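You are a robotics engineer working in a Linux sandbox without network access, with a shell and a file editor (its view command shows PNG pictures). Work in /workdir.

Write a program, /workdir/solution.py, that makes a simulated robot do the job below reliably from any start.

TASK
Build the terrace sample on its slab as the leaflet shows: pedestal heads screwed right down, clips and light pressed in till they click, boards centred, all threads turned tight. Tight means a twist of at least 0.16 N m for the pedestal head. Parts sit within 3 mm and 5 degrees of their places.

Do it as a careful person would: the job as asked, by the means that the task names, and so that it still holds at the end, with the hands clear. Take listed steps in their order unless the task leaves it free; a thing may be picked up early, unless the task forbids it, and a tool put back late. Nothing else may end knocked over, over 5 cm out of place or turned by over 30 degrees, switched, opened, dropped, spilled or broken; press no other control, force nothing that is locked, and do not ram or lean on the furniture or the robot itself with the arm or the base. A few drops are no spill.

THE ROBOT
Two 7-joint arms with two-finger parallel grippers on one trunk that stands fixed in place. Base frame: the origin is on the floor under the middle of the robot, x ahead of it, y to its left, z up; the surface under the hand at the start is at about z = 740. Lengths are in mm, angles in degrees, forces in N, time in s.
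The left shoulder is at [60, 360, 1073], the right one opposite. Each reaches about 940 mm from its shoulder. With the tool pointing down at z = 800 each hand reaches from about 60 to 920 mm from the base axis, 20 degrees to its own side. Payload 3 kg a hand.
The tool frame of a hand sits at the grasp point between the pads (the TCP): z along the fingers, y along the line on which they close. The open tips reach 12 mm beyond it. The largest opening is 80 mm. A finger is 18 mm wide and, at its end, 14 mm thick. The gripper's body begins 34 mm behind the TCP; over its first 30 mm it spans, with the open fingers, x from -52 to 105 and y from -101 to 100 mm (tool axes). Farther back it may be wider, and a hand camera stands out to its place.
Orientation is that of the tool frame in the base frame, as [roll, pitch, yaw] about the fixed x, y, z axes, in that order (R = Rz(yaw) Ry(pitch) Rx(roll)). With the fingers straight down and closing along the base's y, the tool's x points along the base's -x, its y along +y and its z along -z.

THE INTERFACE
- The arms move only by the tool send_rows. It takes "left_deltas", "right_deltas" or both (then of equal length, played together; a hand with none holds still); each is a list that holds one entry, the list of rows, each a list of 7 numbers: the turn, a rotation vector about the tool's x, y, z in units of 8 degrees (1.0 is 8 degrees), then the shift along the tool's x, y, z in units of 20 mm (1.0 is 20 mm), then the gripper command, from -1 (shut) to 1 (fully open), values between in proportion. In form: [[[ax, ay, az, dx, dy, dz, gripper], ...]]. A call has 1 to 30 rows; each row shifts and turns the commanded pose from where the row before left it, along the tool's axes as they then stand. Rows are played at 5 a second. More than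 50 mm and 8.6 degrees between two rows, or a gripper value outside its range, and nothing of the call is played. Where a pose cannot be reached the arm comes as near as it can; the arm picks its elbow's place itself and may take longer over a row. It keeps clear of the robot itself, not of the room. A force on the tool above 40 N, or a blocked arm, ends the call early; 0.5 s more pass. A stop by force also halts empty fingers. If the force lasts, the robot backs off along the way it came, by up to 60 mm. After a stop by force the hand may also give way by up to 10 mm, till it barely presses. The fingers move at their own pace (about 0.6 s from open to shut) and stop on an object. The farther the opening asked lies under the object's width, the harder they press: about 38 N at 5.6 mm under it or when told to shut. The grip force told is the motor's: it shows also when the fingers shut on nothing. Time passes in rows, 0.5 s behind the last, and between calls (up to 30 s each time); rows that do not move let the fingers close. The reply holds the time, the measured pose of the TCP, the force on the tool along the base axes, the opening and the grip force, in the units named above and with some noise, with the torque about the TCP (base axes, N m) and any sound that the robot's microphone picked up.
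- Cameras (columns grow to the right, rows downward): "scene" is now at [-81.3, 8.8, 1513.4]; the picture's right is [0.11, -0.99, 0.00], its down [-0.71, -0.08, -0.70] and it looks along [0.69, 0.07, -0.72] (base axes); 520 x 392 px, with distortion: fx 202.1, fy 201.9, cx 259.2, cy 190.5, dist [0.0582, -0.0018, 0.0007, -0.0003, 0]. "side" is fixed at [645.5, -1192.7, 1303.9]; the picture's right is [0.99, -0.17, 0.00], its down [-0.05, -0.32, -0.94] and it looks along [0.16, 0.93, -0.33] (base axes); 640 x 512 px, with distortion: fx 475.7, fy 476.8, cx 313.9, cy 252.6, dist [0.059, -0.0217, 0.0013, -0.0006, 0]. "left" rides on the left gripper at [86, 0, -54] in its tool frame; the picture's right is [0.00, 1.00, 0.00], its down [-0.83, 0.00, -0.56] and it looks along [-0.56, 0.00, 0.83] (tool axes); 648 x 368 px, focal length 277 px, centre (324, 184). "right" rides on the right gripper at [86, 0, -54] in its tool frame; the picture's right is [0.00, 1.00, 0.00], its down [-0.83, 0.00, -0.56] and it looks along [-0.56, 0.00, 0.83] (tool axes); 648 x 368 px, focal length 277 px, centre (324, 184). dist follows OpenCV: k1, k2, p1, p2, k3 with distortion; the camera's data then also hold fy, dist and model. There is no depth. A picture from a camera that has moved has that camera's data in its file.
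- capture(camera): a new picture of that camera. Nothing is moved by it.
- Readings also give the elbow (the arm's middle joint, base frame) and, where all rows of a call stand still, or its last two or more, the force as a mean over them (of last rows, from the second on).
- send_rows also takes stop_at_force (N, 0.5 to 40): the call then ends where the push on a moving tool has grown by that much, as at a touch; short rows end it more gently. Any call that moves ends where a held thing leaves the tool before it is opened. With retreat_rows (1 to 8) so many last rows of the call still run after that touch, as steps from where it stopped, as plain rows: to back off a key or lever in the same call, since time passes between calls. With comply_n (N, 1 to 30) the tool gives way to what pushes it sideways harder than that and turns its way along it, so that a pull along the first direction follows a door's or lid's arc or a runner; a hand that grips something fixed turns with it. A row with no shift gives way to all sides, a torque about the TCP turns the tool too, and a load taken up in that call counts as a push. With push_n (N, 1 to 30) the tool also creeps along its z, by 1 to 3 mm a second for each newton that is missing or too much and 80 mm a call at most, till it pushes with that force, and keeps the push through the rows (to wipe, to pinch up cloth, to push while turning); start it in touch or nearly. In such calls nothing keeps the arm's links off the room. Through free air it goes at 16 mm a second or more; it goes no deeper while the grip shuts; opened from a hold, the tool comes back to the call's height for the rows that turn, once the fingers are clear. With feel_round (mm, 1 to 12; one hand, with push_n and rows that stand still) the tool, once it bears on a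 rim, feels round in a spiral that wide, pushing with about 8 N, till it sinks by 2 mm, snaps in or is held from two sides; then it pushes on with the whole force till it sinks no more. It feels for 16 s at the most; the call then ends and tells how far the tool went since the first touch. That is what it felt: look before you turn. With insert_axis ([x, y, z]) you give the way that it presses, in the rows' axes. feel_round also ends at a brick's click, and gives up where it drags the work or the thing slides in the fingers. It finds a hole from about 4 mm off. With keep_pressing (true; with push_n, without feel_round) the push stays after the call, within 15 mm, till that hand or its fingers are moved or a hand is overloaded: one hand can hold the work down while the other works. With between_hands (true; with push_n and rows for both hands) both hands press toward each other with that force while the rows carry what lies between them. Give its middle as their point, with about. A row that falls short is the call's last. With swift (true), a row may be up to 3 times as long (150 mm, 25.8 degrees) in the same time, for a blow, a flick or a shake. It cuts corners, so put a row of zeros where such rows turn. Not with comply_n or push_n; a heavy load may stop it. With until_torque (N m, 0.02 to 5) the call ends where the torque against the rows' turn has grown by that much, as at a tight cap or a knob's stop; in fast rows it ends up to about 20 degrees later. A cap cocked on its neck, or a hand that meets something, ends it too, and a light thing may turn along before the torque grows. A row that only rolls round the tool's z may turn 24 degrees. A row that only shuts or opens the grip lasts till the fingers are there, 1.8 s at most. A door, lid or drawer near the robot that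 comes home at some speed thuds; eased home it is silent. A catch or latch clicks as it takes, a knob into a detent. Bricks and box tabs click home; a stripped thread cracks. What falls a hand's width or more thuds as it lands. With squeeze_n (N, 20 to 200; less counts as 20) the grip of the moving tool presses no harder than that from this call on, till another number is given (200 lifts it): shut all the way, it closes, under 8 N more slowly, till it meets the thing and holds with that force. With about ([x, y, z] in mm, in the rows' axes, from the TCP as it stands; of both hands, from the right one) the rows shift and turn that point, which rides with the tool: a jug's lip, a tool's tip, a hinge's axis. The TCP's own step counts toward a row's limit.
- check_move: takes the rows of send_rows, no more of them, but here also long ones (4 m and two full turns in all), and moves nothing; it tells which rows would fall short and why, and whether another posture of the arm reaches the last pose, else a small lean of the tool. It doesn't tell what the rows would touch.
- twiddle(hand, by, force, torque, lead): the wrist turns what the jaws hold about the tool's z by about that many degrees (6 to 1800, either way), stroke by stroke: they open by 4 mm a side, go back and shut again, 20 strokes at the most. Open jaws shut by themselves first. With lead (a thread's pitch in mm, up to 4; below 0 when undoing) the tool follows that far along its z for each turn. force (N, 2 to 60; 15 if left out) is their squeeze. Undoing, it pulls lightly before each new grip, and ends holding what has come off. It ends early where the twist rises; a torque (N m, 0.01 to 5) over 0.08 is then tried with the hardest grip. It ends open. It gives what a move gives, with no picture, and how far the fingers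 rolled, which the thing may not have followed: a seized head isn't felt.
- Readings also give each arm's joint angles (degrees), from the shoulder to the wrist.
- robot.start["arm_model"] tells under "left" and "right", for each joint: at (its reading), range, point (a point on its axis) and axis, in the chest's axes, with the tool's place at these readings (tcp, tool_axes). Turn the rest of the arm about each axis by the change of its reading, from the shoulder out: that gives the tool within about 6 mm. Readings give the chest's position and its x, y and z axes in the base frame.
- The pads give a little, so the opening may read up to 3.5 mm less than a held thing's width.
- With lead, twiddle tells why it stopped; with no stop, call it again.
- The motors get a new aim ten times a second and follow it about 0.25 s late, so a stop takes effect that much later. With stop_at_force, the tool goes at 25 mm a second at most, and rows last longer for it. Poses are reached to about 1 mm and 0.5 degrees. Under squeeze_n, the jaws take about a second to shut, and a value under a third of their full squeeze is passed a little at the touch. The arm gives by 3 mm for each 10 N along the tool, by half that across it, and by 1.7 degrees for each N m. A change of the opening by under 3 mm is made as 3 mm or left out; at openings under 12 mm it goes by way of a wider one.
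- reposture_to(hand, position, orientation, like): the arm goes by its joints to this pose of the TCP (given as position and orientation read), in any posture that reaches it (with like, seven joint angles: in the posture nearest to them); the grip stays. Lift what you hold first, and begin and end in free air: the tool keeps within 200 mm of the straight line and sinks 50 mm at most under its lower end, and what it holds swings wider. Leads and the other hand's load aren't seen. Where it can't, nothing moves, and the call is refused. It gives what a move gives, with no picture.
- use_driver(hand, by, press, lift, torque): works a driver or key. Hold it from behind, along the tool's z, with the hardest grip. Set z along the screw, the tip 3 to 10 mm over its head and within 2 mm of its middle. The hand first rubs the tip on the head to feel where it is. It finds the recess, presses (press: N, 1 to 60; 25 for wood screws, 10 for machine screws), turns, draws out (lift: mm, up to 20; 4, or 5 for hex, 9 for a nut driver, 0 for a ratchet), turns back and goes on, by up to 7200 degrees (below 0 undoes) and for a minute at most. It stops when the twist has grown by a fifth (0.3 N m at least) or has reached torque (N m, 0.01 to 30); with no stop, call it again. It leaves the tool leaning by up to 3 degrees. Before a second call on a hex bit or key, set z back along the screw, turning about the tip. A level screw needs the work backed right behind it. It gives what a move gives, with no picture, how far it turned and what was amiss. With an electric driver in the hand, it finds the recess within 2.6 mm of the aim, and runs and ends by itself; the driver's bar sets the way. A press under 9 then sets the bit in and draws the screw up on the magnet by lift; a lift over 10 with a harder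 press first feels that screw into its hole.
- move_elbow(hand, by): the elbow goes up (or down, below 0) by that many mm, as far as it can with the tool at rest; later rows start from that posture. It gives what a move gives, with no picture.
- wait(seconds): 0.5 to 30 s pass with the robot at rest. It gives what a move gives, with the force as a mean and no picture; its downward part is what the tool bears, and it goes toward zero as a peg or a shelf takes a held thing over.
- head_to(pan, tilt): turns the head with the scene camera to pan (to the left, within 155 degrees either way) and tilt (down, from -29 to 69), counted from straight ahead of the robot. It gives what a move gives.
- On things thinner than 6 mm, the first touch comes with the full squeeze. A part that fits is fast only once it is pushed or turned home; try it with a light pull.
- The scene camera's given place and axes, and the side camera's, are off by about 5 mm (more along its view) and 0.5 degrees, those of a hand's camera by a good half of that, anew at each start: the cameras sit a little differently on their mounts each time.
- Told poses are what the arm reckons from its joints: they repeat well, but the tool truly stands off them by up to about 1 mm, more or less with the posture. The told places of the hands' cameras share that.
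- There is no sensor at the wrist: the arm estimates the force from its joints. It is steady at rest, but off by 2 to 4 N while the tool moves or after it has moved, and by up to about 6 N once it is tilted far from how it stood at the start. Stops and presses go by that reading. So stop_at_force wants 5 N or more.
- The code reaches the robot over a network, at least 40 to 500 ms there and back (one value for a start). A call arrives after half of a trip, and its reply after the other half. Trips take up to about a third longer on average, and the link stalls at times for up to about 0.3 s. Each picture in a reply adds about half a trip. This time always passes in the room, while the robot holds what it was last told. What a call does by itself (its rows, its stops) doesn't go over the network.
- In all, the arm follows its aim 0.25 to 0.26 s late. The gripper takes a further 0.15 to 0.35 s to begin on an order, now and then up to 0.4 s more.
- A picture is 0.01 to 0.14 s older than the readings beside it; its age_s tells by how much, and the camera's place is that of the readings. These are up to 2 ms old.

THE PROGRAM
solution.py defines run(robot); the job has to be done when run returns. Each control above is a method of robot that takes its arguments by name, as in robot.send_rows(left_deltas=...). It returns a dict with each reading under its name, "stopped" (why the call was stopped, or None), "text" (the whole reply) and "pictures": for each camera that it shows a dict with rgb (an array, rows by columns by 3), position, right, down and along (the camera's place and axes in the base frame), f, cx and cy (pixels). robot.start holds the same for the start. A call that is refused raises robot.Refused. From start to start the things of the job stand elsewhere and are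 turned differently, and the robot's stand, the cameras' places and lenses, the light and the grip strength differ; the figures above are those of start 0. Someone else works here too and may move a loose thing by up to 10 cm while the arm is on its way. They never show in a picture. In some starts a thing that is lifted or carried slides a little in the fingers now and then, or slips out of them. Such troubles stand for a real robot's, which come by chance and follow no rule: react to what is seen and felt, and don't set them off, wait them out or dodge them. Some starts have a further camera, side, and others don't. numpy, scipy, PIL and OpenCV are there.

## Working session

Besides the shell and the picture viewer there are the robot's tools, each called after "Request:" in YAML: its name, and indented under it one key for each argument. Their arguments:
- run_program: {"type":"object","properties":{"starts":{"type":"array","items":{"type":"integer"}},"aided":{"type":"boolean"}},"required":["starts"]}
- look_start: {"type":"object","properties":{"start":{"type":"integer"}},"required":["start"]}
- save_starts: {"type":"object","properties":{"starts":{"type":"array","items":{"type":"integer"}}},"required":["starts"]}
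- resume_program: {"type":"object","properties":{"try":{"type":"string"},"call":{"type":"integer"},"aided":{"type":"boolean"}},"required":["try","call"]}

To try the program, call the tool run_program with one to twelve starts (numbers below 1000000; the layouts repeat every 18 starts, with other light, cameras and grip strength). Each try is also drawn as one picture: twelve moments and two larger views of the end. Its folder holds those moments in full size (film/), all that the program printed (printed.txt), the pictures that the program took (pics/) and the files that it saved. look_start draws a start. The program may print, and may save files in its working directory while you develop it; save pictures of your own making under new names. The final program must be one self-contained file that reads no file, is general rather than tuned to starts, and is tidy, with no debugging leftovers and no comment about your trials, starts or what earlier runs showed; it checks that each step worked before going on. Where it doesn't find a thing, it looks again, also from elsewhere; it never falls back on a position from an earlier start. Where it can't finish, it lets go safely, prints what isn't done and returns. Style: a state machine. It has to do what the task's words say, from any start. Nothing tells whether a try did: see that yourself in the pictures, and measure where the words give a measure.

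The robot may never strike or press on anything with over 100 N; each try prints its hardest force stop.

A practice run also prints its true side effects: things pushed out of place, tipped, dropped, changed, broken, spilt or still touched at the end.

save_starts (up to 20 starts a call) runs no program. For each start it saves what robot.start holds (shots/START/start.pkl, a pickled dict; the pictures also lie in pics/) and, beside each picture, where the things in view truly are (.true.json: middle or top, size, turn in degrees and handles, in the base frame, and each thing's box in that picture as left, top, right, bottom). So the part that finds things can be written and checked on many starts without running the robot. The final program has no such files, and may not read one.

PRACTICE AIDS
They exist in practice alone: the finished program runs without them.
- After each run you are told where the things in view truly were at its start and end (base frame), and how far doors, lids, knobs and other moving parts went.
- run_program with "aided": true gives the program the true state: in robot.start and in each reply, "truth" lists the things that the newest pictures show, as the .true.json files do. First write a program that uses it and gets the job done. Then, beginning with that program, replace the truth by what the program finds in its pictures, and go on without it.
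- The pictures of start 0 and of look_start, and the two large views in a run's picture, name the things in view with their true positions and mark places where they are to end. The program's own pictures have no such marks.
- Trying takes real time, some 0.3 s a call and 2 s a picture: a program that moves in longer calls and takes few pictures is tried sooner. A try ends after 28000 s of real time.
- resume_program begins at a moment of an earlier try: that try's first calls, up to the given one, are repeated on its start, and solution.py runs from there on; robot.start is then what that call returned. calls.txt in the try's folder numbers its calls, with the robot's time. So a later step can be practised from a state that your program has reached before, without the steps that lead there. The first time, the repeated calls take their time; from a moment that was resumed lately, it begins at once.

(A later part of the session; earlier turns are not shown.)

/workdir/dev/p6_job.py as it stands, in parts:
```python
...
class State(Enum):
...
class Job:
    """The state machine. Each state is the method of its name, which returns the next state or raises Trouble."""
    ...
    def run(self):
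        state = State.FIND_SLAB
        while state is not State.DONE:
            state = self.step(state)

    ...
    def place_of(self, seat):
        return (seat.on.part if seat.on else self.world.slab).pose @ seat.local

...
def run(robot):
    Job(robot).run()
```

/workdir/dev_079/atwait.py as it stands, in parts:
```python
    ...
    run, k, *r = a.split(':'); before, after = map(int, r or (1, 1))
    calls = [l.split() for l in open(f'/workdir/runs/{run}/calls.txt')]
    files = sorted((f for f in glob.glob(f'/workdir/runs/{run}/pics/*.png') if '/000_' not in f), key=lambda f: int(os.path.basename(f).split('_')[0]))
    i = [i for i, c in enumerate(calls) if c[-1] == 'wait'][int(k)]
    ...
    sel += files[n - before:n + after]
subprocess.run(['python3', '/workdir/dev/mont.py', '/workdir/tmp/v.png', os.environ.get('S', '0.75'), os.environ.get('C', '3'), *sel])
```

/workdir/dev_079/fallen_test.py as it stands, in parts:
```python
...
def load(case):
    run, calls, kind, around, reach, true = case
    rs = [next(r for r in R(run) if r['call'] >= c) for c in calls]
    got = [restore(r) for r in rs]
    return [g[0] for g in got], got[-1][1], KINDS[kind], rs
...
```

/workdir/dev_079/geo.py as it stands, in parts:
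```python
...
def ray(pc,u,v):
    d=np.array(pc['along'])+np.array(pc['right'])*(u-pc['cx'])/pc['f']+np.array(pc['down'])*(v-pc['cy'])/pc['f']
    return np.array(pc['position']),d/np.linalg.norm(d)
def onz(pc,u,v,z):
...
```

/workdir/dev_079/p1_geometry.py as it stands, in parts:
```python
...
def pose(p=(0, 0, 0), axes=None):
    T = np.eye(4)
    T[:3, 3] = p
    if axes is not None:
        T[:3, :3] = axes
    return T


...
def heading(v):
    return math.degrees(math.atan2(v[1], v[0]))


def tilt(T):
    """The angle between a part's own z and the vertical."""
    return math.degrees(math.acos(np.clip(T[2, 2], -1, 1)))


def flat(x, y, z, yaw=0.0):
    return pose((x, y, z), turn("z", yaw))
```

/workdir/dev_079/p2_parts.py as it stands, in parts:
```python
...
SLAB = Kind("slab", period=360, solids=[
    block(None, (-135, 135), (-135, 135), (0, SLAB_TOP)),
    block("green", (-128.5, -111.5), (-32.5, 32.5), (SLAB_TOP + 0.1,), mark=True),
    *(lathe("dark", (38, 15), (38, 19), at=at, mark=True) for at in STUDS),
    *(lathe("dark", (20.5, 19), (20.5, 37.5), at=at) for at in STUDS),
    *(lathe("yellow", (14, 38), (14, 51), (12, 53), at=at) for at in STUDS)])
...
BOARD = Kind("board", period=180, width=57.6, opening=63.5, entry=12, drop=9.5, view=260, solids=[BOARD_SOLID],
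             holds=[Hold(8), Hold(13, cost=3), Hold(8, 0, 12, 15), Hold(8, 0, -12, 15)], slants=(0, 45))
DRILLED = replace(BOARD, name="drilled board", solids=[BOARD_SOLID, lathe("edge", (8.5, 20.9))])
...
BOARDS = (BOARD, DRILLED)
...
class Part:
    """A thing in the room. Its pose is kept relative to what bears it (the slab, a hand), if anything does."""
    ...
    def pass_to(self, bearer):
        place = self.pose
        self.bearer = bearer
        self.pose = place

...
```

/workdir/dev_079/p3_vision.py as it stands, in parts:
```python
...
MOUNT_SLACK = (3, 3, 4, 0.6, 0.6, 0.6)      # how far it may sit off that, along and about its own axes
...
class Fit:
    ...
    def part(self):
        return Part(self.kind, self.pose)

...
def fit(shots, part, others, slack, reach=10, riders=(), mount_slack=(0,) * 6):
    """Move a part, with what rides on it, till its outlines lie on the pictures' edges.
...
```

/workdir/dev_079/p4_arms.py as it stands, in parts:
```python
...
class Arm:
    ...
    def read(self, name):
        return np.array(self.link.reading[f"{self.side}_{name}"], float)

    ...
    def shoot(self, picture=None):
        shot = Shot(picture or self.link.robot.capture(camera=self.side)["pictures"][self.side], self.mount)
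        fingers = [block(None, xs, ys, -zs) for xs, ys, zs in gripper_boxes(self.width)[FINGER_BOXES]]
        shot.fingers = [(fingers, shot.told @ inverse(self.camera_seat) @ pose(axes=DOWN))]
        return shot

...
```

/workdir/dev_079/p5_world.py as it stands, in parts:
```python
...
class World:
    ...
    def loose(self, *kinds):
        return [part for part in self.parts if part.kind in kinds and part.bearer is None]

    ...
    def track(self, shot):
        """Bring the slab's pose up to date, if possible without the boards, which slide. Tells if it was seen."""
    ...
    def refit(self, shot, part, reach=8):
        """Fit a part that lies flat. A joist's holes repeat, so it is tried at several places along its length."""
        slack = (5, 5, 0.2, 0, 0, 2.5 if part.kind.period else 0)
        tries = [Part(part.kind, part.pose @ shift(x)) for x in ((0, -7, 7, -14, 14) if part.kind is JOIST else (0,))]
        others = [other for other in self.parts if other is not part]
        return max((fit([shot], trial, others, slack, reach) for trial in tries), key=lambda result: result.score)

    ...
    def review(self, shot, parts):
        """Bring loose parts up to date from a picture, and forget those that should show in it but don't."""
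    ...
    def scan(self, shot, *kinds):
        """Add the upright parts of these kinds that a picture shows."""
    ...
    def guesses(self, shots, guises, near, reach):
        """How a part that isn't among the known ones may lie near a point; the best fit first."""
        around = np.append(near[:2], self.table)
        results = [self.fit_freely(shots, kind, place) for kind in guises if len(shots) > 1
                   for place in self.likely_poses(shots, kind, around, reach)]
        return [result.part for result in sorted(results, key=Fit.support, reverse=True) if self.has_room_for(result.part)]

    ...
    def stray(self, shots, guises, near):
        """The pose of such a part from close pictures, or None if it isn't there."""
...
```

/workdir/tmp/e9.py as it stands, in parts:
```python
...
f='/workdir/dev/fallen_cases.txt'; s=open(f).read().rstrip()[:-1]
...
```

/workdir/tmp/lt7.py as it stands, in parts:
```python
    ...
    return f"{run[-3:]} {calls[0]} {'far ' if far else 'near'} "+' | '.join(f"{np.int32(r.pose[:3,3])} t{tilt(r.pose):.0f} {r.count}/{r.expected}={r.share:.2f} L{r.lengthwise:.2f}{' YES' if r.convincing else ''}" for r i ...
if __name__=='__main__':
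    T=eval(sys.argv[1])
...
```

```bash
cd /workdir && cat > dev/at.py <<'E'
"""at.py RUN CALL...: montage of the pictures of those capture calls -> tmp/v.png"""
import glob,json,cv2,sys,numpy as np
def index(run):
    d=f'/workdir/runs/{run}/'
    fs=sorted(glob.glob(d+'pics/*.png'),key=lambda f:int(f.split('/')[-1].split('_')[0]))
    caps=[int(l.split()[0]) for l in open(d+'calls.txt') if 'capture' in l]
    return dict(zip(caps,[f for f in fs if not f.split('/')[-1].startswith('000')]))
if __name__=='__main__':
    m=index(sys.argv[1]); tiles=[]
    for c in map(int,sys.argv[2:]):
        j=json.load(open(m[c][:-3]+'json')); print(c,j['position'],j['along'])
        im=cv2.imread(m[c]); cv2.putText(im,str(c),(4,20),0,0.7,(0,255,255),2); tiles.append(cv2.resize(im,None,fx=.8,fy=.8,interpolation=cv2.INTER_AREA))
    while len(tiles)%3: tiles.append(0*tiles[0])
    cv2.imwrite('/workdir/tmp/v.png',np.vstack([np.hstack(tiles[i:i+3]) for i in range(0,len(tiles),3)]))
E
python3 dev/at.py 080_start345 647 661 667 700 716 722 724 726 731 733 739 753; sed -n 722,761p runs/080_start345/calls.txt | awk '{printf "%s:%s:%s ",$1,$2,substr($4,1,1)}'
```

```text
647 [583.0, 481.6, 966.3] [-0.0229, -0.5618, -0.827]
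661 [497.4, 359.0, 1004.8] [0.5615, -0.0704, -0.8246]
667 [549.3, 364.9, 977.2] [0.561, -0.0592, -0.8256]
700 [559.9, 389.2, 978.1] [0.5631, -0.0325, -0.8258]
716 [533.2, 390.8, 1006.1] [0.5627, -0.0313, -0.8261]
722 [528.6, 437.5, 964.8] [0.5622, 0.0263, -0.8266]
724 [666.4, 591.9, 963.6] [0.031, -0.5657, -0.824]
726 [669.5, 592.0, 963.6] [0.0178, -0.5663, -0.824]
731 [671.2, 592.3, 964.9] [0.014, -0.5644, -0.8255]
733 [672.5, 532.2, 836.9] [0.0159, -0.5636, -0.8259]
739 [670.9, 544.1, 990.3] [0.0109, -0.3804, -0.9248]
753 [667.1, 590.9, 964.3] [0.0161, -0.5586, -0.8292]
722:1788.3:c 723:1791.8:s 724:1792.1:c 725:1797.3:s 726:1797.6:c 727:1800.5:s 728:1802.3:w 729:1803.8:s 730:1805.6:s 731:1805.9:c 732:1808.6:s 733:1808.8:c 734:1809.9:s 735:1811.2:s 736:1813.0:w 737:1814.5:s 738:1816.2:s 739:1816.5:c 740:1819.2:s 741:1820.1:s 742:1821.4:s 743:1823.2:w 744:1824.7:s 745:1826.4:s 746:1826.7:c 747:1829.4:s 748:1830.3:s 749:1831.6:s 750:1833.3:w 751:1834.9:s 752:1836.6:s 753:1836.9:c 754:1841.6:s 755:1843.3:w 756:1844.8:s 757:1848.2:s 758:1848.4:c 759:1853.1:s 760:1855.8:s 761:1857.4:s 
```

View /workdir/tmp/v.png

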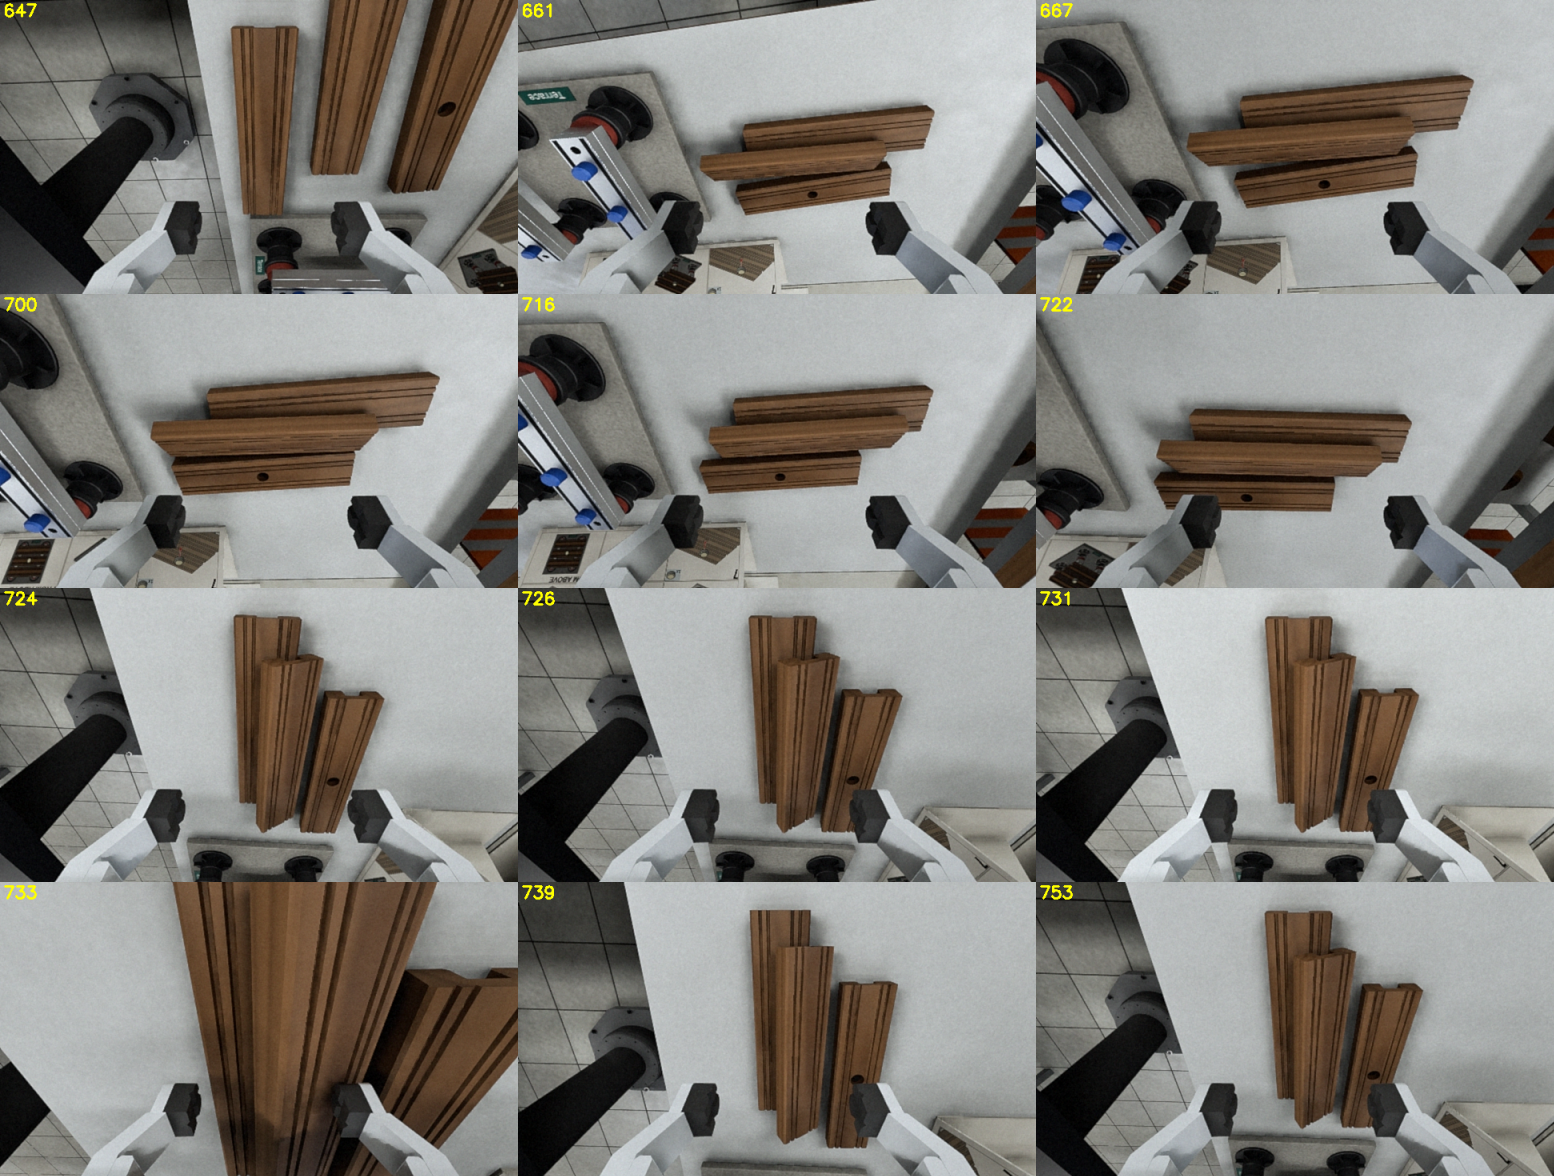

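```bash
cd /workdir && sed -n 60,262p dev/p2_parts.py
```

```text
    def tool(self, opening):
        return spin("x", 180) @ super().tool(opening)


class CornerHold(Hold):
    """The shut fingers standing on one outer corner, which slides less than the edge of their pads."""

    def tool(self, opening):
        corners = np.array([(x, y, TIP) for x in (-9, 9) for y in (-FINGER, FINGER)]) @ self.axes.T
        return pose(self.height * UP - corners[corners[:, 2].argmin()], self.axes)


def leaning(height, *pitches):
    return [Hold(height, 0, side * pitch, pitch) for pitch in pitches for side in ((1, -1) if pitch else (1,))]


def crosswise(height, depth, *pitches, rolls=(0,)):
    return [CrossHold(height, roll, side * pitch, pitch / 2 + abs(roll), depth)
            for pitch in pitches for roll in rolls for side in (1, -1)]


@dataclass(frozen=True, eq=False)
class Kind:
    name: str
    solids: list
    period: float           # the turn that maps it onto itself; 0 if it is round
    width: float = 0.0      # between the jaws
    opening: float = 0.0    # of the jaws as they come down round it
    holds: list = ()
    entry: float = 0.0      # how far over its place it first meets what guides it
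    rest: float = 0.0       # how far over its place it may come to rest by itself
    drop: float = 0.0       # from how high it may be let go where the fingers can't follow it down
    stem: float = 0.0       # the width of its stem, if it has one that is pressed home till it clicks
    view: float = 155.0     # from how far it is best seen
    proof: float = 0.5      # the share of its outline that a picture has to show for it to count as seen
    surety: float = 1.1     # the score that its fit must have where it wasn't known to be
    spare_holds: list = ()  # further holds, for when it has fallen over
    tilts: tuple = ()       # at which it can then be laid down to be taken anew
    slants: tuple = (0, 180)    # between which tilts it is sought when it has fallen

    @cached_property
    def skin(self):
        return np.vstack([solid.points for solid in self.solids])

    @cached_property
    def size(self):
        """Half its length, half its width, and its height."""
        return self.skin.max(0)

    @property
    def colours(self):
        return list(dict.fromkeys(solid.colour for solid in self.solids if solid.mark))

    @property
    def guises(self):
        return GUISES.get(self, (self,))

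    @property
    def turns(self):
        return np.arange(0, 360, self.period or 15)

    def turned_over(self, place, degrees=180):
        return place @ shift(z=self.size[2] / 2) @ spin("x", degrees) @ shift(z=-self.size[2] / 2)


FINGER = 14.5       # a fingertip's thickness
TIP = 12.0          # how far the tips reach beyond the TCP
TABLE_Z = 740.0
TABLE_X = (500.0, 950.0)    # the part of the table that the hands can work on
SLAB_TOP, HOLDER_TOP = 15.0, 12.0
STUDS = [(88, 80), (88, -80), (-88, 80), (-88, -80)]
BOARD_SOLID = Solid(np.vstack([block(None, (-120, 120), (-width, width), zs).points
                               for width, zs in ((29, (0, 19.8)), (28, (20.8,)))]), "wood", mark=True)
STEM_HOLDS = [UnderHold(1.2, 0, pitch, 60 + abs(pitch), 3) for pitch in (0, 15, -15)]

SLAB = Kind("slab", period=360, solids=[
    block(None, (-135, 135), (-135, 135), (0, SLAB_TOP)),
    block("green", (-128.5, -111.5), (-32.5, 32.5), (SLAB_TOP + 0.1,), mark=True),
    *(lathe("dark", (38, 15), (38, 19), at=at, mark=True) for at in STUDS),
    *(lathe("dark", (20.5, 19), (20.5, 37.5), at=at) for at in STUDS),
    *(lathe("yellow", (14, 38), (14, 51), (12, 53), at=at) for at in STUDS)])
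HOLDER = Kind("holder", period=180, solids=[block("tan", (-101, 101), (-42.5, 42.5), (0, HOLDER_TOP), mark=True)])
HEAD = Kind("head", period=0, width=50, opening=62, holds=leaning(12, 0, 12, 24), entry=16, rest=12, proof=0.62, solids=[
    lathe("dark", (20.5, 0), (20.5, 19.5)),
    lathe("dark", (25.8, 19.5), (25.8, 25.3), (24.8, 26.3), mark=True),
    lathe("dark", (4, 26.3), (4, 49), (1.5, 53))],
    spare_holds=crosswise(23, 5, 36, 48, 75, 105), tilts=(75,))
PAD = Kind("pad", period=0, width=39, opening=54, holds=leaning(2, 0, 10, 20), entry=27, rest=9, proof=0.75, solids=[
    lathe("red", (20.8, 0), (20.8, 8), mark=True)],
    spare_holds=crosswise(6, 5, 45), slants=(0, 90))
JOIST = Kind("joist", period=180, width=36, opening=46, entry=19, rest=5, view=260, proof=0.62, slants=(0, 45), solids=[
    block(None, (-102, 102), (-18, 18), (0, 24)),
    *(block("strip", (-101, 101), (11 * side, 16 * side), (24.1,), mark=True) for side in (-1, 1)),
    *(lathe("edge", (4.7, 24.1), at=(x, 0)) for x in (-88, -66, 0, 66, 88))],
    # Leaning across the joist gains reach and keeps the gripper's body off the leaflet behind it.
    holds=[Hold(10, cost=45)] + [Hold(height, side * roll, pitch, roll + abs(pitch))
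                                 for roll, height in ((14, 2.2), (18, 1.2)) for side in (1, -1) for pitch in (0, 12, -12)],
    spare_holds=[UnderHold(-15, 0, pitch, 60 + abs(pitch)) for pitch in (0, 12, -12)], surety=1.6)
CLIP = Kind("clip", period=0, width=17, opening=30, holds=leaning(2, 0, 12, 24), entry=8, rest=2, stem=8, proof=0.8,
            solids=[lathe("blue", (2, -8), (4, -6), (4, -0.5)),
                    lathe("blue", (8.9, 0), (8.9, 10), (7, 12), mark=True)],
            spare_holds=(crosswise(5.5, 1.5, 50) + crosswise(5, 5, 90) + STEM_HOLDS
                         + crosswise(3, 4, 70, 90, 110, rolls=(-60, -30, 30, 60, 90))),
            tilts=(90,))
BOARD = Kind("board", period=180, width=57.6, opening=63.5, entry=12, drop=9.5, view=260, solids=[BOARD_SOLID],
             holds=[Hold(8), Hold(13, cost=3), Hold(8, 0, 12, 15), Hold(8, 0, -12, 15)], slants=(0, 45))
DRILLED = replace(BOARD, name="drilled board", solids=[BOARD_SOLID, lathe("edge", (8.5, 20.9))])
BORE = Kind("bore", period=0, solids=DRILLED.solids[1:])
LIGHT = Kind("light", period=0, width=30.5, opening=45, holds=leaning(2, 0, 12, 24), entry=12, rest=2, stem=16,
             solids=[lathe(None, (8, -8), (8, -0.5)),
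                     lathe(None, (16.5, 0), (16.5, 8)),
                     lathe("steel", (16.5, 8), (14, 10.7)),
                     lathe("lens", (12.15, 10.8), mark=True)],
             spare_holds=crosswise(7, 5, 45) + crosswise(4, 5, 70) + STEM_HOLDS, tilts=(55,))
# What a fallen part is sought as. Steel stands out against wood only, and a lens or a joist's strips may face away.
STRAY_LIGHT = replace(LIGHT, view=200, proof=0.66, solids=[
    lathe("black", (6.5, -8), (8, -6), (8, -0.5), mark=True),
    lathe("edge", (16.5, 0)),
    lathe(None, (16.5, 0), (16.5, 8), (14, 10.7)),
    lathe("lens", (12.15, 10.8), mark=True)])
BARE_JOIST = replace(JOIST, proof=0.72, surety=1.35, solids=[
    block("rim", (-102, 102), (-18, 18), (0, 24), mark=True),
    *(block("edge", (-102, 102), (-18, 18), (z,)) for z in (-0.1, 24.1))])
GUISES = {LIGHT: (STRAY_LIGHT,), JOIST: (JOIST, BARE_JOIST)}
TOUCH_POINT = Kind("touch point", period=0, solids=[], holds=leaning(2, 0, 15, 25, 35, 45))
CORNER_POINT = replace(TOUCH_POINT, holds=[CornerHold(2, roll, hold.pitch, hold.cost)
                                           for hold in leaning(2, 8, 15, 25, 35, 45) for roll in (8, -8)])
BOARDS = (BOARD, DRILLED)
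LOOSE_KINDS = (HOLDER, HEAD, PAD, JOIST, BOARD, DRILLED, CLIP, LIGHT)
FINGER_BOXES = slice(8)     # the fingers among the gripper's boxes


def gripper_boxes(opening):
    """The gripper in its tool frame, as (x, y, z) ranges; the fingers come first."""
    inner = opening / 2
    fingers = [((-10, 10), sorted((side * (inner + near), side * (inner + far))), zs) for side in (-1, 1)
               for near, far, zs in ((0, FINGER, (-5, TIP)), (3, 17.5, (-9, -5)), (4, 21, (-14, -9)), (7, 27, (-34, -14)))]
    body = [((-24, 24), (-102, 102), (-64, -34)), ((-34, 34), (-102, 102), (-120, -64)),
            ((-52, -22), (-17, 17), (-80, -42)), ((22, 108), (-10, 10), (-120, -62)), ((76, 108), (-16, 16), (-76, -41))]
    wrist = ((-50, 50), (-50, 50), (-260, -120))
    return np.array([*fingers, *body, wrist], float)


class Part:
    """A thing in the room. Its pose is kept relative to what bears it (the slab, a hand), if anything does."""

    def __init__(self, kind, place):
        self.kind, self.bearer, self.local = kind, None, place
        self.misses = []        # the holds with which it couldn't be taken or placed
        self.bumps = []         # where the fingertips met something beside it

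    @property
    def pose(self):
        return self.local if self.bearer is None else self.bearer.pose @ self.local

    @pose.setter
    def pose(self, place):
        self.local = place if self.bearer is None else inverse(self.bearer.pose) @ place

    @property
    def at(self):
        return self.pose[:3, 3]

    def pass_to(self, bearer):
        place = self.pose
        self.bearer = bearer
        self.pose = place

    @property
    def skin(self):
        return apply(self.pose, self.kind.skin)

    @property
    def middle(self):
        return apply(self.pose, (0, 0, self.kind.size[2] / 2))

    @property
    def fallen(self):
        return tilt(self.pose) > 2.5

    def covers(self, points, margin=0.0):
        """Which of the points lie straight over or under the part, if it is upright."""
        x, y = abs(apply(inverse(self.pose), points)[..., :2]).T
        length, width = self.kind.size[:2] + margin
        return (x < length) & (y < width) if self.kind.period else np.hypot(x, y) < length

    def drag_points(self, way):
        """Where on its top it may be pressed to drag it that way. The farther behind its middle, the less it tips."""
        spots = ((8, 3), (0, 40, -40, 75, -75)) if self.kind.period else ((7, 0, -7), (0,))
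        for behind, along in itertools.product(*spots):
            x, y, _ = self.middle + along * self.pose[:3, 0] - behind * unit(way)
            yield Part(CORNER_POINT if self.kind.period else TOUCH_POINT, shift(x, y, self.skin[:, 2].max()))


@dataclass(eq=False)
class Seat:
    """A place of the sample, given relative to the slab or to the part in another seat."""
    kind: Kind
    local: np.ndarray
    on: "Seat" = None
    part: Part = None
```

```bash
cd /workdir && grep -n "^class Fit" dev/p3_vision.py; sed -n '/^@dataclass$/,/^def spot/p' dev/p3_vision.py | head -175; grep -n "class Shot" -A14 dev/p3_vision.py; sed -n 25,45p dev/p2_parts.py; ls dev
```

```text
190:class Fit:
@dataclass
class Fit:
    kind: Kind
    pose: np.ndarray
    mount: np.ndarray           # the correction found for the camera's place
    expected: int               # how many outline points should show
    count: int = 0              # how many of them lie on an edge
    lengthwise: float = 0.0     # the share on an edge among those that fix the part along its length

    @property
    def part(self):
        return Part(self.kind, self.pose)

    @property
    def share(self):
        return self.count / max(self.expected, 1)

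    @property
    def score(self):
        return self.share + self.lengthwise

    def support(self):
        """For choosing among poses: like the score, but it counts for less if little of the part would show."""
        return self.score * self.expected / (self.expected + 10)

    @property
    def good(self):
        return self.share > self.kind.proof and self.lengthwise > 0.35 and self.count >= 10

    @property
    def convincing(self):
        """Good enough to believe in a part that wasn't known to be there."""
        return self.good and self.score > self.kind.surety and (self.count > 60 or not self.kind.period)


def fit(shots, part, others, slack, reach=10, riders=(), mount_slack=(0,) * 6):
    """Move a part, with what rides on it, till its outlines lie on the pictures' edges.

    slack: how far it may be off along and about its own axes. mount_slack: the same for the camera on its hand.
    """
    start = part.pose
    members = [(member.kind.solids, inverse(start) @ member.pose) for member in (part, *riders)]
    others = [(other.kind.solids, other.pose) for other in others if other is not part and other not in riders]
    slack = np.array([*slack, *mount_slack], float)
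    free = np.eye(12)[slack > 0] * slack
    x = np.zeros(12)

    def misses(x):
        """How far each outline point lies from its edge, along the normal and along the outline."""
        gaps = np.vstack([shot.pixels(apply(inverse(shot.camera @ twist(x[6:])) @ start @ twist(x[:6]), points)) - edges
                          for shot, points, edges in matches])
        return (gaps * normals).sum(1), (gaps * normals[:, ::-1] * (-1, 1)).sum(1)

    for reach in (reach, 0.6 * reach, 0.35 * reach, 2, 2):
        place, matches, normals, seen = start @ twist(x[:6]), [], [], []
        sought = [(solids, place @ local) for solids, local in members]
        for shot in shots:
            points, edges, outward, found = match_outlines(shot, shot.camera @ twist(x[6:]), sought, others, reach)
            matches.append((shot, apply(inverse(place), points), edges))
            normals.append(outward)
            seen.append(found)
        normals, seen = np.vstack(normals), np.concatenate(seen)
        if seen.sum() < 6:
            return Fit(part.kind, start, np.eye(4), len(seen))
        for _ in range(2):
            miss = misses(x)[0]
            slopes = np.column_stack([(misses(x + 1e-3 * step)[0] - miss) * 1e3 for step in free])
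            weighted = slopes.T * seen * 150 / (seen.sum() + 50) / (1 + (miss / max(0.5, reach / 4)) ** 2)
            pull = x[slack > 0] / slack[slack > 0]
            x = x - np.linalg.solve(weighted @ slopes + np.eye(len(free)), weighted @ miss + pull) @ free
    on_edge = seen & (abs(misses(x)[0]) < 1.2)
    across, along = np.subtract(misses(x + np.eye(12)[0]), misses(x)) ** 2
    fixing = across / (across + along + 1e-9) > 0.3
    lengthwise = (on_edge & fixing).sum() / max(fixing.sum(), 4)
    return Fit(part.kind, start @ twist(x[:6]), twist(x[6:]), len(seen), int(on_edge.sum()), lengthwise)


def evidence(shot, colour, parts, table):
    """How much each pixel speaks for an unknown thing of that colour. Where known things may hide one, it is undecided."""
    alike, tall = np.zeros((2, *shot.rgb.shape[:2]), np.float32)
    for solids, place in [(part.kind.solids, part.pose) for part in parts] + shot.fingers:
        for solid in solids:
            points = apply(inverse(shot.camera) @ place, solid.points)
            if (points[:, 2] > 20).sum() > 3:
                hull = cv2.convexHull(np.int32(shot.pixels(points[points[:, 2] > 20])))
                if place[2, 3] + solid.top > table + 30:
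                    cv2.fillConvexPoly(tall, hull, UNDECIDED)
                if (solid.colour or "dark") == colour and (solid.colour or place[2, 3] > table + 30):
                    cv2.fillConvexPoly(alike, hull, 1 - UNDECIDED)
    values = np.maximum(shot.mask(colour) * (1 - cv2.dilate(alike, np.ones((7, 7)))), tall)
    return np.pad(cv2.GaussianBlur(values, (0, 0), 1.2), 1, constant_values=UNDECIDED)


def in_range(points, around, reach):
    near = (abs(points - around) < (reach, reach, 130)).all(-1)
    return near & (points[..., 0] > TABLE_X[0]) & (points[..., 0] < TABLE_X[1])


def guess_bars(shots, around, reach):
    """Poses near a place in which a joist may lie on its side or upside down."""
    for shot, rise in itertools.product(shots, (0, 7, 14, 21, 28)):
        places = [place for place in spot(shot, BARE_JOIST, around[2] + rise) if in_range(place[:3, 3], around, reach)]
        yield from (JOIST.turned_over(place, roll) for place in places[:2] for roll in (90, 180))


def guess_poses(shots, maps, kind, colour, around, reach):
    """Poses near a place, however tilted, in which a part fills out what the maps show; the likeliest first.

    Many random poses are each improved by random steps, which get smaller from round to round.
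    """
    def cover(points):
        for shot, values in zip(shots, maps):
            pixels = np.rint(shot.pixels(apply(inverse(shot.camera), points))).astype(int) + 1
            yield values[pixels[..., 1].clip(0, values.shape[0] - 1), pixels[..., 0].clip(0, values.shape[1] - 1)]

    chance, tries, steps = np.random.default_rng(0), 200, 10
    model = np.vstack([solid.points for solid in kind.solids if solid.colour == colour])
    centre, extent = model.mean(0), np.ptp(model, axis=0).clip(15)
    model = chance.choice(model, 80) - centre
    model = np.vstack([model, model * (1 + 12 / extent)])
    cloud = around + chance.uniform((-reach, -reach, 0), (reach, reach, 130), (200000, 3))
    odds = np.prod(list(cover(cloud)), axis=0, dtype=float) ** 3 * in_range(cloud, around, reach) + 1e-12
    middles = chance.choice(cloud, tries, p=odds / odds.sum())
    flattest, steepest = (170, 180) if centre[2] < -3 else kind.slants      # a stem shows whole only when it is on top
    angles = chance.uniform((0, flattest, 0), (360, steepest, 360), (tries, 3))
    turns = Rotation.from_euler("ZYZ", angles, degrees=True).as_matrix()
    for spread in np.geomspace(1, 0.06, 24):
        moves = chance.normal(size=(2, tries, steps, 3)) * spread * chance.random((2, tries, steps, 1))
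        moves[:, :, 0] = 0
        middles = middles[:, None] + (moves[0] * extent / 2) @ turns.transpose(0, 2, 1)
        turns = turns[:, None] @ Rotation.from_rotvec(moves[1].reshape(-1, 3)).as_matrix().reshape(tries, steps, 3, 3)
        points = middles[:, :, None] + model @ turns.transpose(0, 1, 3, 2)
        inner, outer = np.mean(list(cover(points)), axis=0).reshape(tries, steps, 2, -1).mean(3).transpose(2, 0, 1)
        sunk = (around[2] - points[:, :, :80, 2].min(2)).clip(0)
        tilts = np.degrees(np.arccos(turns[..., 2, 2].clip(-1, 1)))
        barred = ~in_range(middles, around, reach) | (tilts < flattest) | (tilts > steepest)
        scores = inner - 0.5 * outer - 0.02 * sunk - barred
        best = np.arange(tries), scores.argmax(1)
        middles, turns, scores = middles[best], turns[best], scores[best]
    found = []
    for index in np.argsort(-scores):
        place = pose(middles[index], turns[index]) @ pose(-centre)
        if scores[index] > 0.25 and all(norm((place - other)[:3, 2:] * (20, 1)) > 12 for other in found):
            found.append(place)
    return found
21:class Shot:
22-    """A picture from a hand's camera, scaled so that the table is white."""
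23-
24-    def __init__(self, picture, mount=np.eye(4)):
25-        rgb = picture["rgb"].astype(np.float32)
26-        light = rgb.mean(2)
27-        grey = np.ptp(rgb, axis=2) < 0.28 * light
28-        grey &= light >= np.median(light[grey])
29-        self.rgb = rgb / np.median(rgb[grey], axis=0)
30-        axes = np.column_stack([picture["right"], picture["down"], picture["along"]])
31-        self.told = pose(picture["position"], Rotation.from_matrix(axes).as_matrix())
32-        self.camera = self.told @ mount
33-        self.focus, self.centre = picture["f"], np.array([picture["cx"], picture["cy"]]) - 0.5
34-        self.fingers = []       # the hand's own fingers, which hide things
35-        self.contrasts = {}

def block(colour, xs, ys, zs, mark=False):
    grids = [np.linspace(low, high, math.ceil(abs(high - low) / 6) + 1) for low, high in (xs, ys)]
    return Solid(np.stack(np.meshgrid(*grids, zs), -1).reshape(-1, 3), colour, mark)


@dataclass(frozen=True)
class Hold:
    """A way to hold a part: the fingertips' height over its underside, the tool's lean, and how little it is liked."""
    height: float
    roll: float = 0.0
    pitch: float = 0.0
    cost: float = 0.0
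    depth: float = 5.0      # how far the fingers reach past the part's upright axis

    @property
    def axes(self):
        return turn("x", self.roll) @ turn("y", self.pitch) @ DOWN

    def tool(self, opening):
        corners = [(x, y * (opening / 2 + FINGER), TIP) for x in (-9, 9) for y in (-1, 1)]
at.py
atwait.py
audit.py
build.py
calib.py
caps.sh
dbg.py
e1.py
e2.py
e3.py
e4.py
e5.py
e6.py
e7.py
e8.py
ed.py
ends.py
fallen_cases.txt
fallen_test.py
false_bars.py
geo.py
jobload.py
l2.sh
lg.sh
lib0.py
lib1.py
lint.py
ls.sh
mock.py
mockall.sh
mont.py
offs.py
p1_geometry.py
p2_parts.py
p3_vision.py
p4_arms.py
p5_world.py
p6_job.py
picload.py
replay.py
rolled_test.py
show.py
vis0.py
w_log.py
```

```bash
cd /workdir && sed -n '/^def match_outlines/,/^@dataclass/p' dev/p3_vision.py; cat dev/picload.py | head -30; ls shots | tr '\n' ' '; nproc
cat > dev/boot.py <<'E'
"""Rebuild a job's knowledge from the pictures of a final-build run."""
import glob,json,cv2,sys,pickle,time,numpy as np
sys.path.insert(0,'/workdir/dev'); from at import index
exec(''.join(open(f).read() for f in sorted(glob.glob('/workdir/dev/p[0-9]_*.py'))))
np.set_printoptions(precision=1,suppress=True,linewidth=200)
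class R: start=pickle.load(open(sorted(glob.glob('/workdir/shots/*/start.pkl'))[0],'rb')); Refused=Exception
def boot(run, slab0, slab1, filled):
    m=index(run); job=Job(R)
    def shot(c,width=80):
        j=json.load(open(m[c][:-3]+'json')); j['rgb']=cv2.imread(m[c])[...,::-1].copy()
        arm=job.arms['right' in m[c]]; job.link.reading=dict(R.start,**{arm.side+'_width':width}); return arm.shoot(j)
    caps=sorted(m)
    for arm in job.arms:
        cs=[c for c in caps[:8] if arm.side in m[c].split('/')[-1]][:3]
        r=fit([shot(c) for c in cs],Part(SLAB,slab0),[],(8,8,.3,0,0,2),12,mount_slack=MOUNT_SLACK); arm.mount=r.mount; print(arm.side,cs,round(r.share,2),r.pose[:3,3])
    w=job.world; w.table=r.pose[2,3]; w.slab_home=r.pose; slab1[2,3]=w.table; w.slab=Part(SLAB,slab1); w.parts=[w.slab]
    for seat in job.seats[:filled]:
        seat.part=Part(seat.kind,job.place_of(seat)); seat.part.pass_to(w.slab); w.parts.append(seat.part)
    job.seat=job.seats[filled]; job.stage=State.CHOOSE
    return job,shot
def tell(p): return f"{p.kind.name} {p.middle} yaw {heading(p.pose[:,0]):.0f} tilt {tilt(p.pose):.0f}"
E
cat > tmp/t1.py <<'E'
exec(open('/workdir/dev/boot.py').read())
job,shot=boot('080_start345',flat(708,61,740,-1),flat(650,61,740,-1),16); w=job.world
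print(w.track(shot(661)),w.slab.at,heading(w.slab.pose[:,0]))
w.scan(shot(647),BOARD); print([tell(p) for p in w.loose(*BOARDS)])
w.parts=[p for p in w.parts if p.kind not in BOARDS]+[Part(BOARD,flat(667,411,w.table,90)),Part(DRILLED,flat(772,378,w.table,92))]
for wide,close in (((659,661,663),(665,667,669)),((714,716,718),(720,722,724))):
    shots=[shot(c) for c in wide]
    for p in w.loose(*BOARDS): r=w.refit(shots[1],p); print('  refit',tell(r.part),r.count,r.expected,round(r.lengthwise,2),r.good)
    w.review(shots[1],w.loose(*BOARDS)); print('known',[tell(p) for p in w.loose(*BOARDS)])
    found=[]
    for k in range(2):
        t=time.time(); g=w.guesses(shots,(BOARD,),np.array([690,400,750.]),190); print(' guesses',[tell(p) for p in g[:3]])
        if not g: break
        s=w.stray([shot(c) for c in close],(BOARD,),g[0].middle); print(' stray',s is not None and tell(Part(BOARD,s)),time.time()-t)
        if s is None: break
        found.append(Part(BOARD,s)); w.parts.append(found[-1])
    if wide[0]==659:
        for p in found: w.parts.remove(p)
E
timeout 300 python3 tmp/t1.py
```

```text
def match_outlines(shot, camera, sought, others, reach):
    """The visible outline points, the edge pixels found for them, their normals, and which of them have an edge."""
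    rows = [np.zeros((0, 8))]
    for colour, points, pixels, normals in visible_outlines(shot, camera, sought, others):
        offsets, seen = find_edges(shot, colour, pixels, normals, max(2, round(reach)))
        rows.append(np.column_stack([points, pixels + (offsets * seen)[:, None] * normals, normals, seen]))
    points, edges, normals, seen = np.hsplit(np.vstack(rows), (3, 5, 7))
    return points, edges, normals, seen[:, 0] > 0


@dataclass
exec(open('/workdir/dev/jobload.py').read())
import json
def shot_of(run,name,arm,width):
    j=json.load(open(f'/workdir/runs/{run}/pics/{name}.json')); j['rgb']=cv2.imread(f'/workdir/runs/{run}/pics/{name}.png')[...,::-1]
    shot=Shot(j,arm.mount)
    fingers = [block(None, xs, ys, -zs) for xs, ys, zs in gripper_boxes(width)[FINGER_BOXES]]
    shot.tool=shot.told @ inverse(arm.camera_seat)
    shot.fingers = [(fingers, shot.tool @ pose(axes=DOWN))]
    return shot
def draw(shot,parts,others):
    im=np.uint8(np.clip(shot.rgb*170,0,255))[...,::-1]; im=cv2.resize(im,None,fx=1.2,fy=1.2)
    for c,p,px,n in visible_outlines(shot,shot.camera,[(q.kind.solids,q.pose) for q in parts],[(q.kind.solids,q.pose) for q in others]):
        for u in px: cv2.circle(im,tuple(np.int32(u*1.2+.5)),1,(0,255,0),-1)
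    return im
0 1 10 11 12 13 14 15 16 17 2 3 4 5 6 7 8 9 2
left [3, 5, 7] 0.98 [708.5  61.2 739.9]
right [10, 12, 14] 0.98 [708.1  61.4 740. ]
True [683.4  62.  739.7] -1.809327688816623
['board [667.1 411.8 750.2] yaw -90 tilt 0', 'board [577.9 337.4 750.2] yaw 88 tilt 0', 'drilled board [765.1 378.  750.4] yaw -84 tilt 0']
  refit board [668.4 410.8 750.4] yaw 90 tilt 0 92 160 0.79 True
  refit drilled board [765.7 377.1 750.3] yaw 95 tilt 0 80 136 1.0 True
known ['board [668.4 410.8 750.4] yaw 90 tilt 0', 'drilled board [765.7 377.1 750.3] yaw 95 tilt 0']
 guesses ['board [695.6 349.6 762.5] yaw 89 tilt 33', 'board [695.2 349.6 763. ] yaw -91 tilt 33', 'board [695.5 349.5 762.8] yaw 89 tilt 33']
 stray board [695.4 349.8 763.1] yaw -91 tilt 34 5.627260684967041
 guesses []
  refit board [675.9 408.  750.4] yaw 91 tilt 0 59 165 0.06 False
  refit drilled board [771.6 377.8 750.3] yaw 93 tilt 0 88 147 0.94 True
known ['board [668.4 410.8 750.4] yaw 90 tilt 0', 'drilled board [771.6 377.8 750.3] yaw 93 tilt 0']
 guesses ['board [699.8 414.3 762.9] yaw 92 tilt 31', 'board [699.9 414.3 763. ] yaw 92 tilt 31', 'board [700.  414.2 763.2] yaw -88 tilt 32']
 stray board [699.8 413.9 763. ] yaw -88 tilt 32 5.4361889362335205
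 guesses ['board [499.2 537.  823.2] yaw 74 tilt 20', 'board [530.2 586.7 810. ] yaw -68 tilt 28', 'board [502.4 564.6 826.8] yaw -108 tilt 26']
 stray False 4.445405721664429
```

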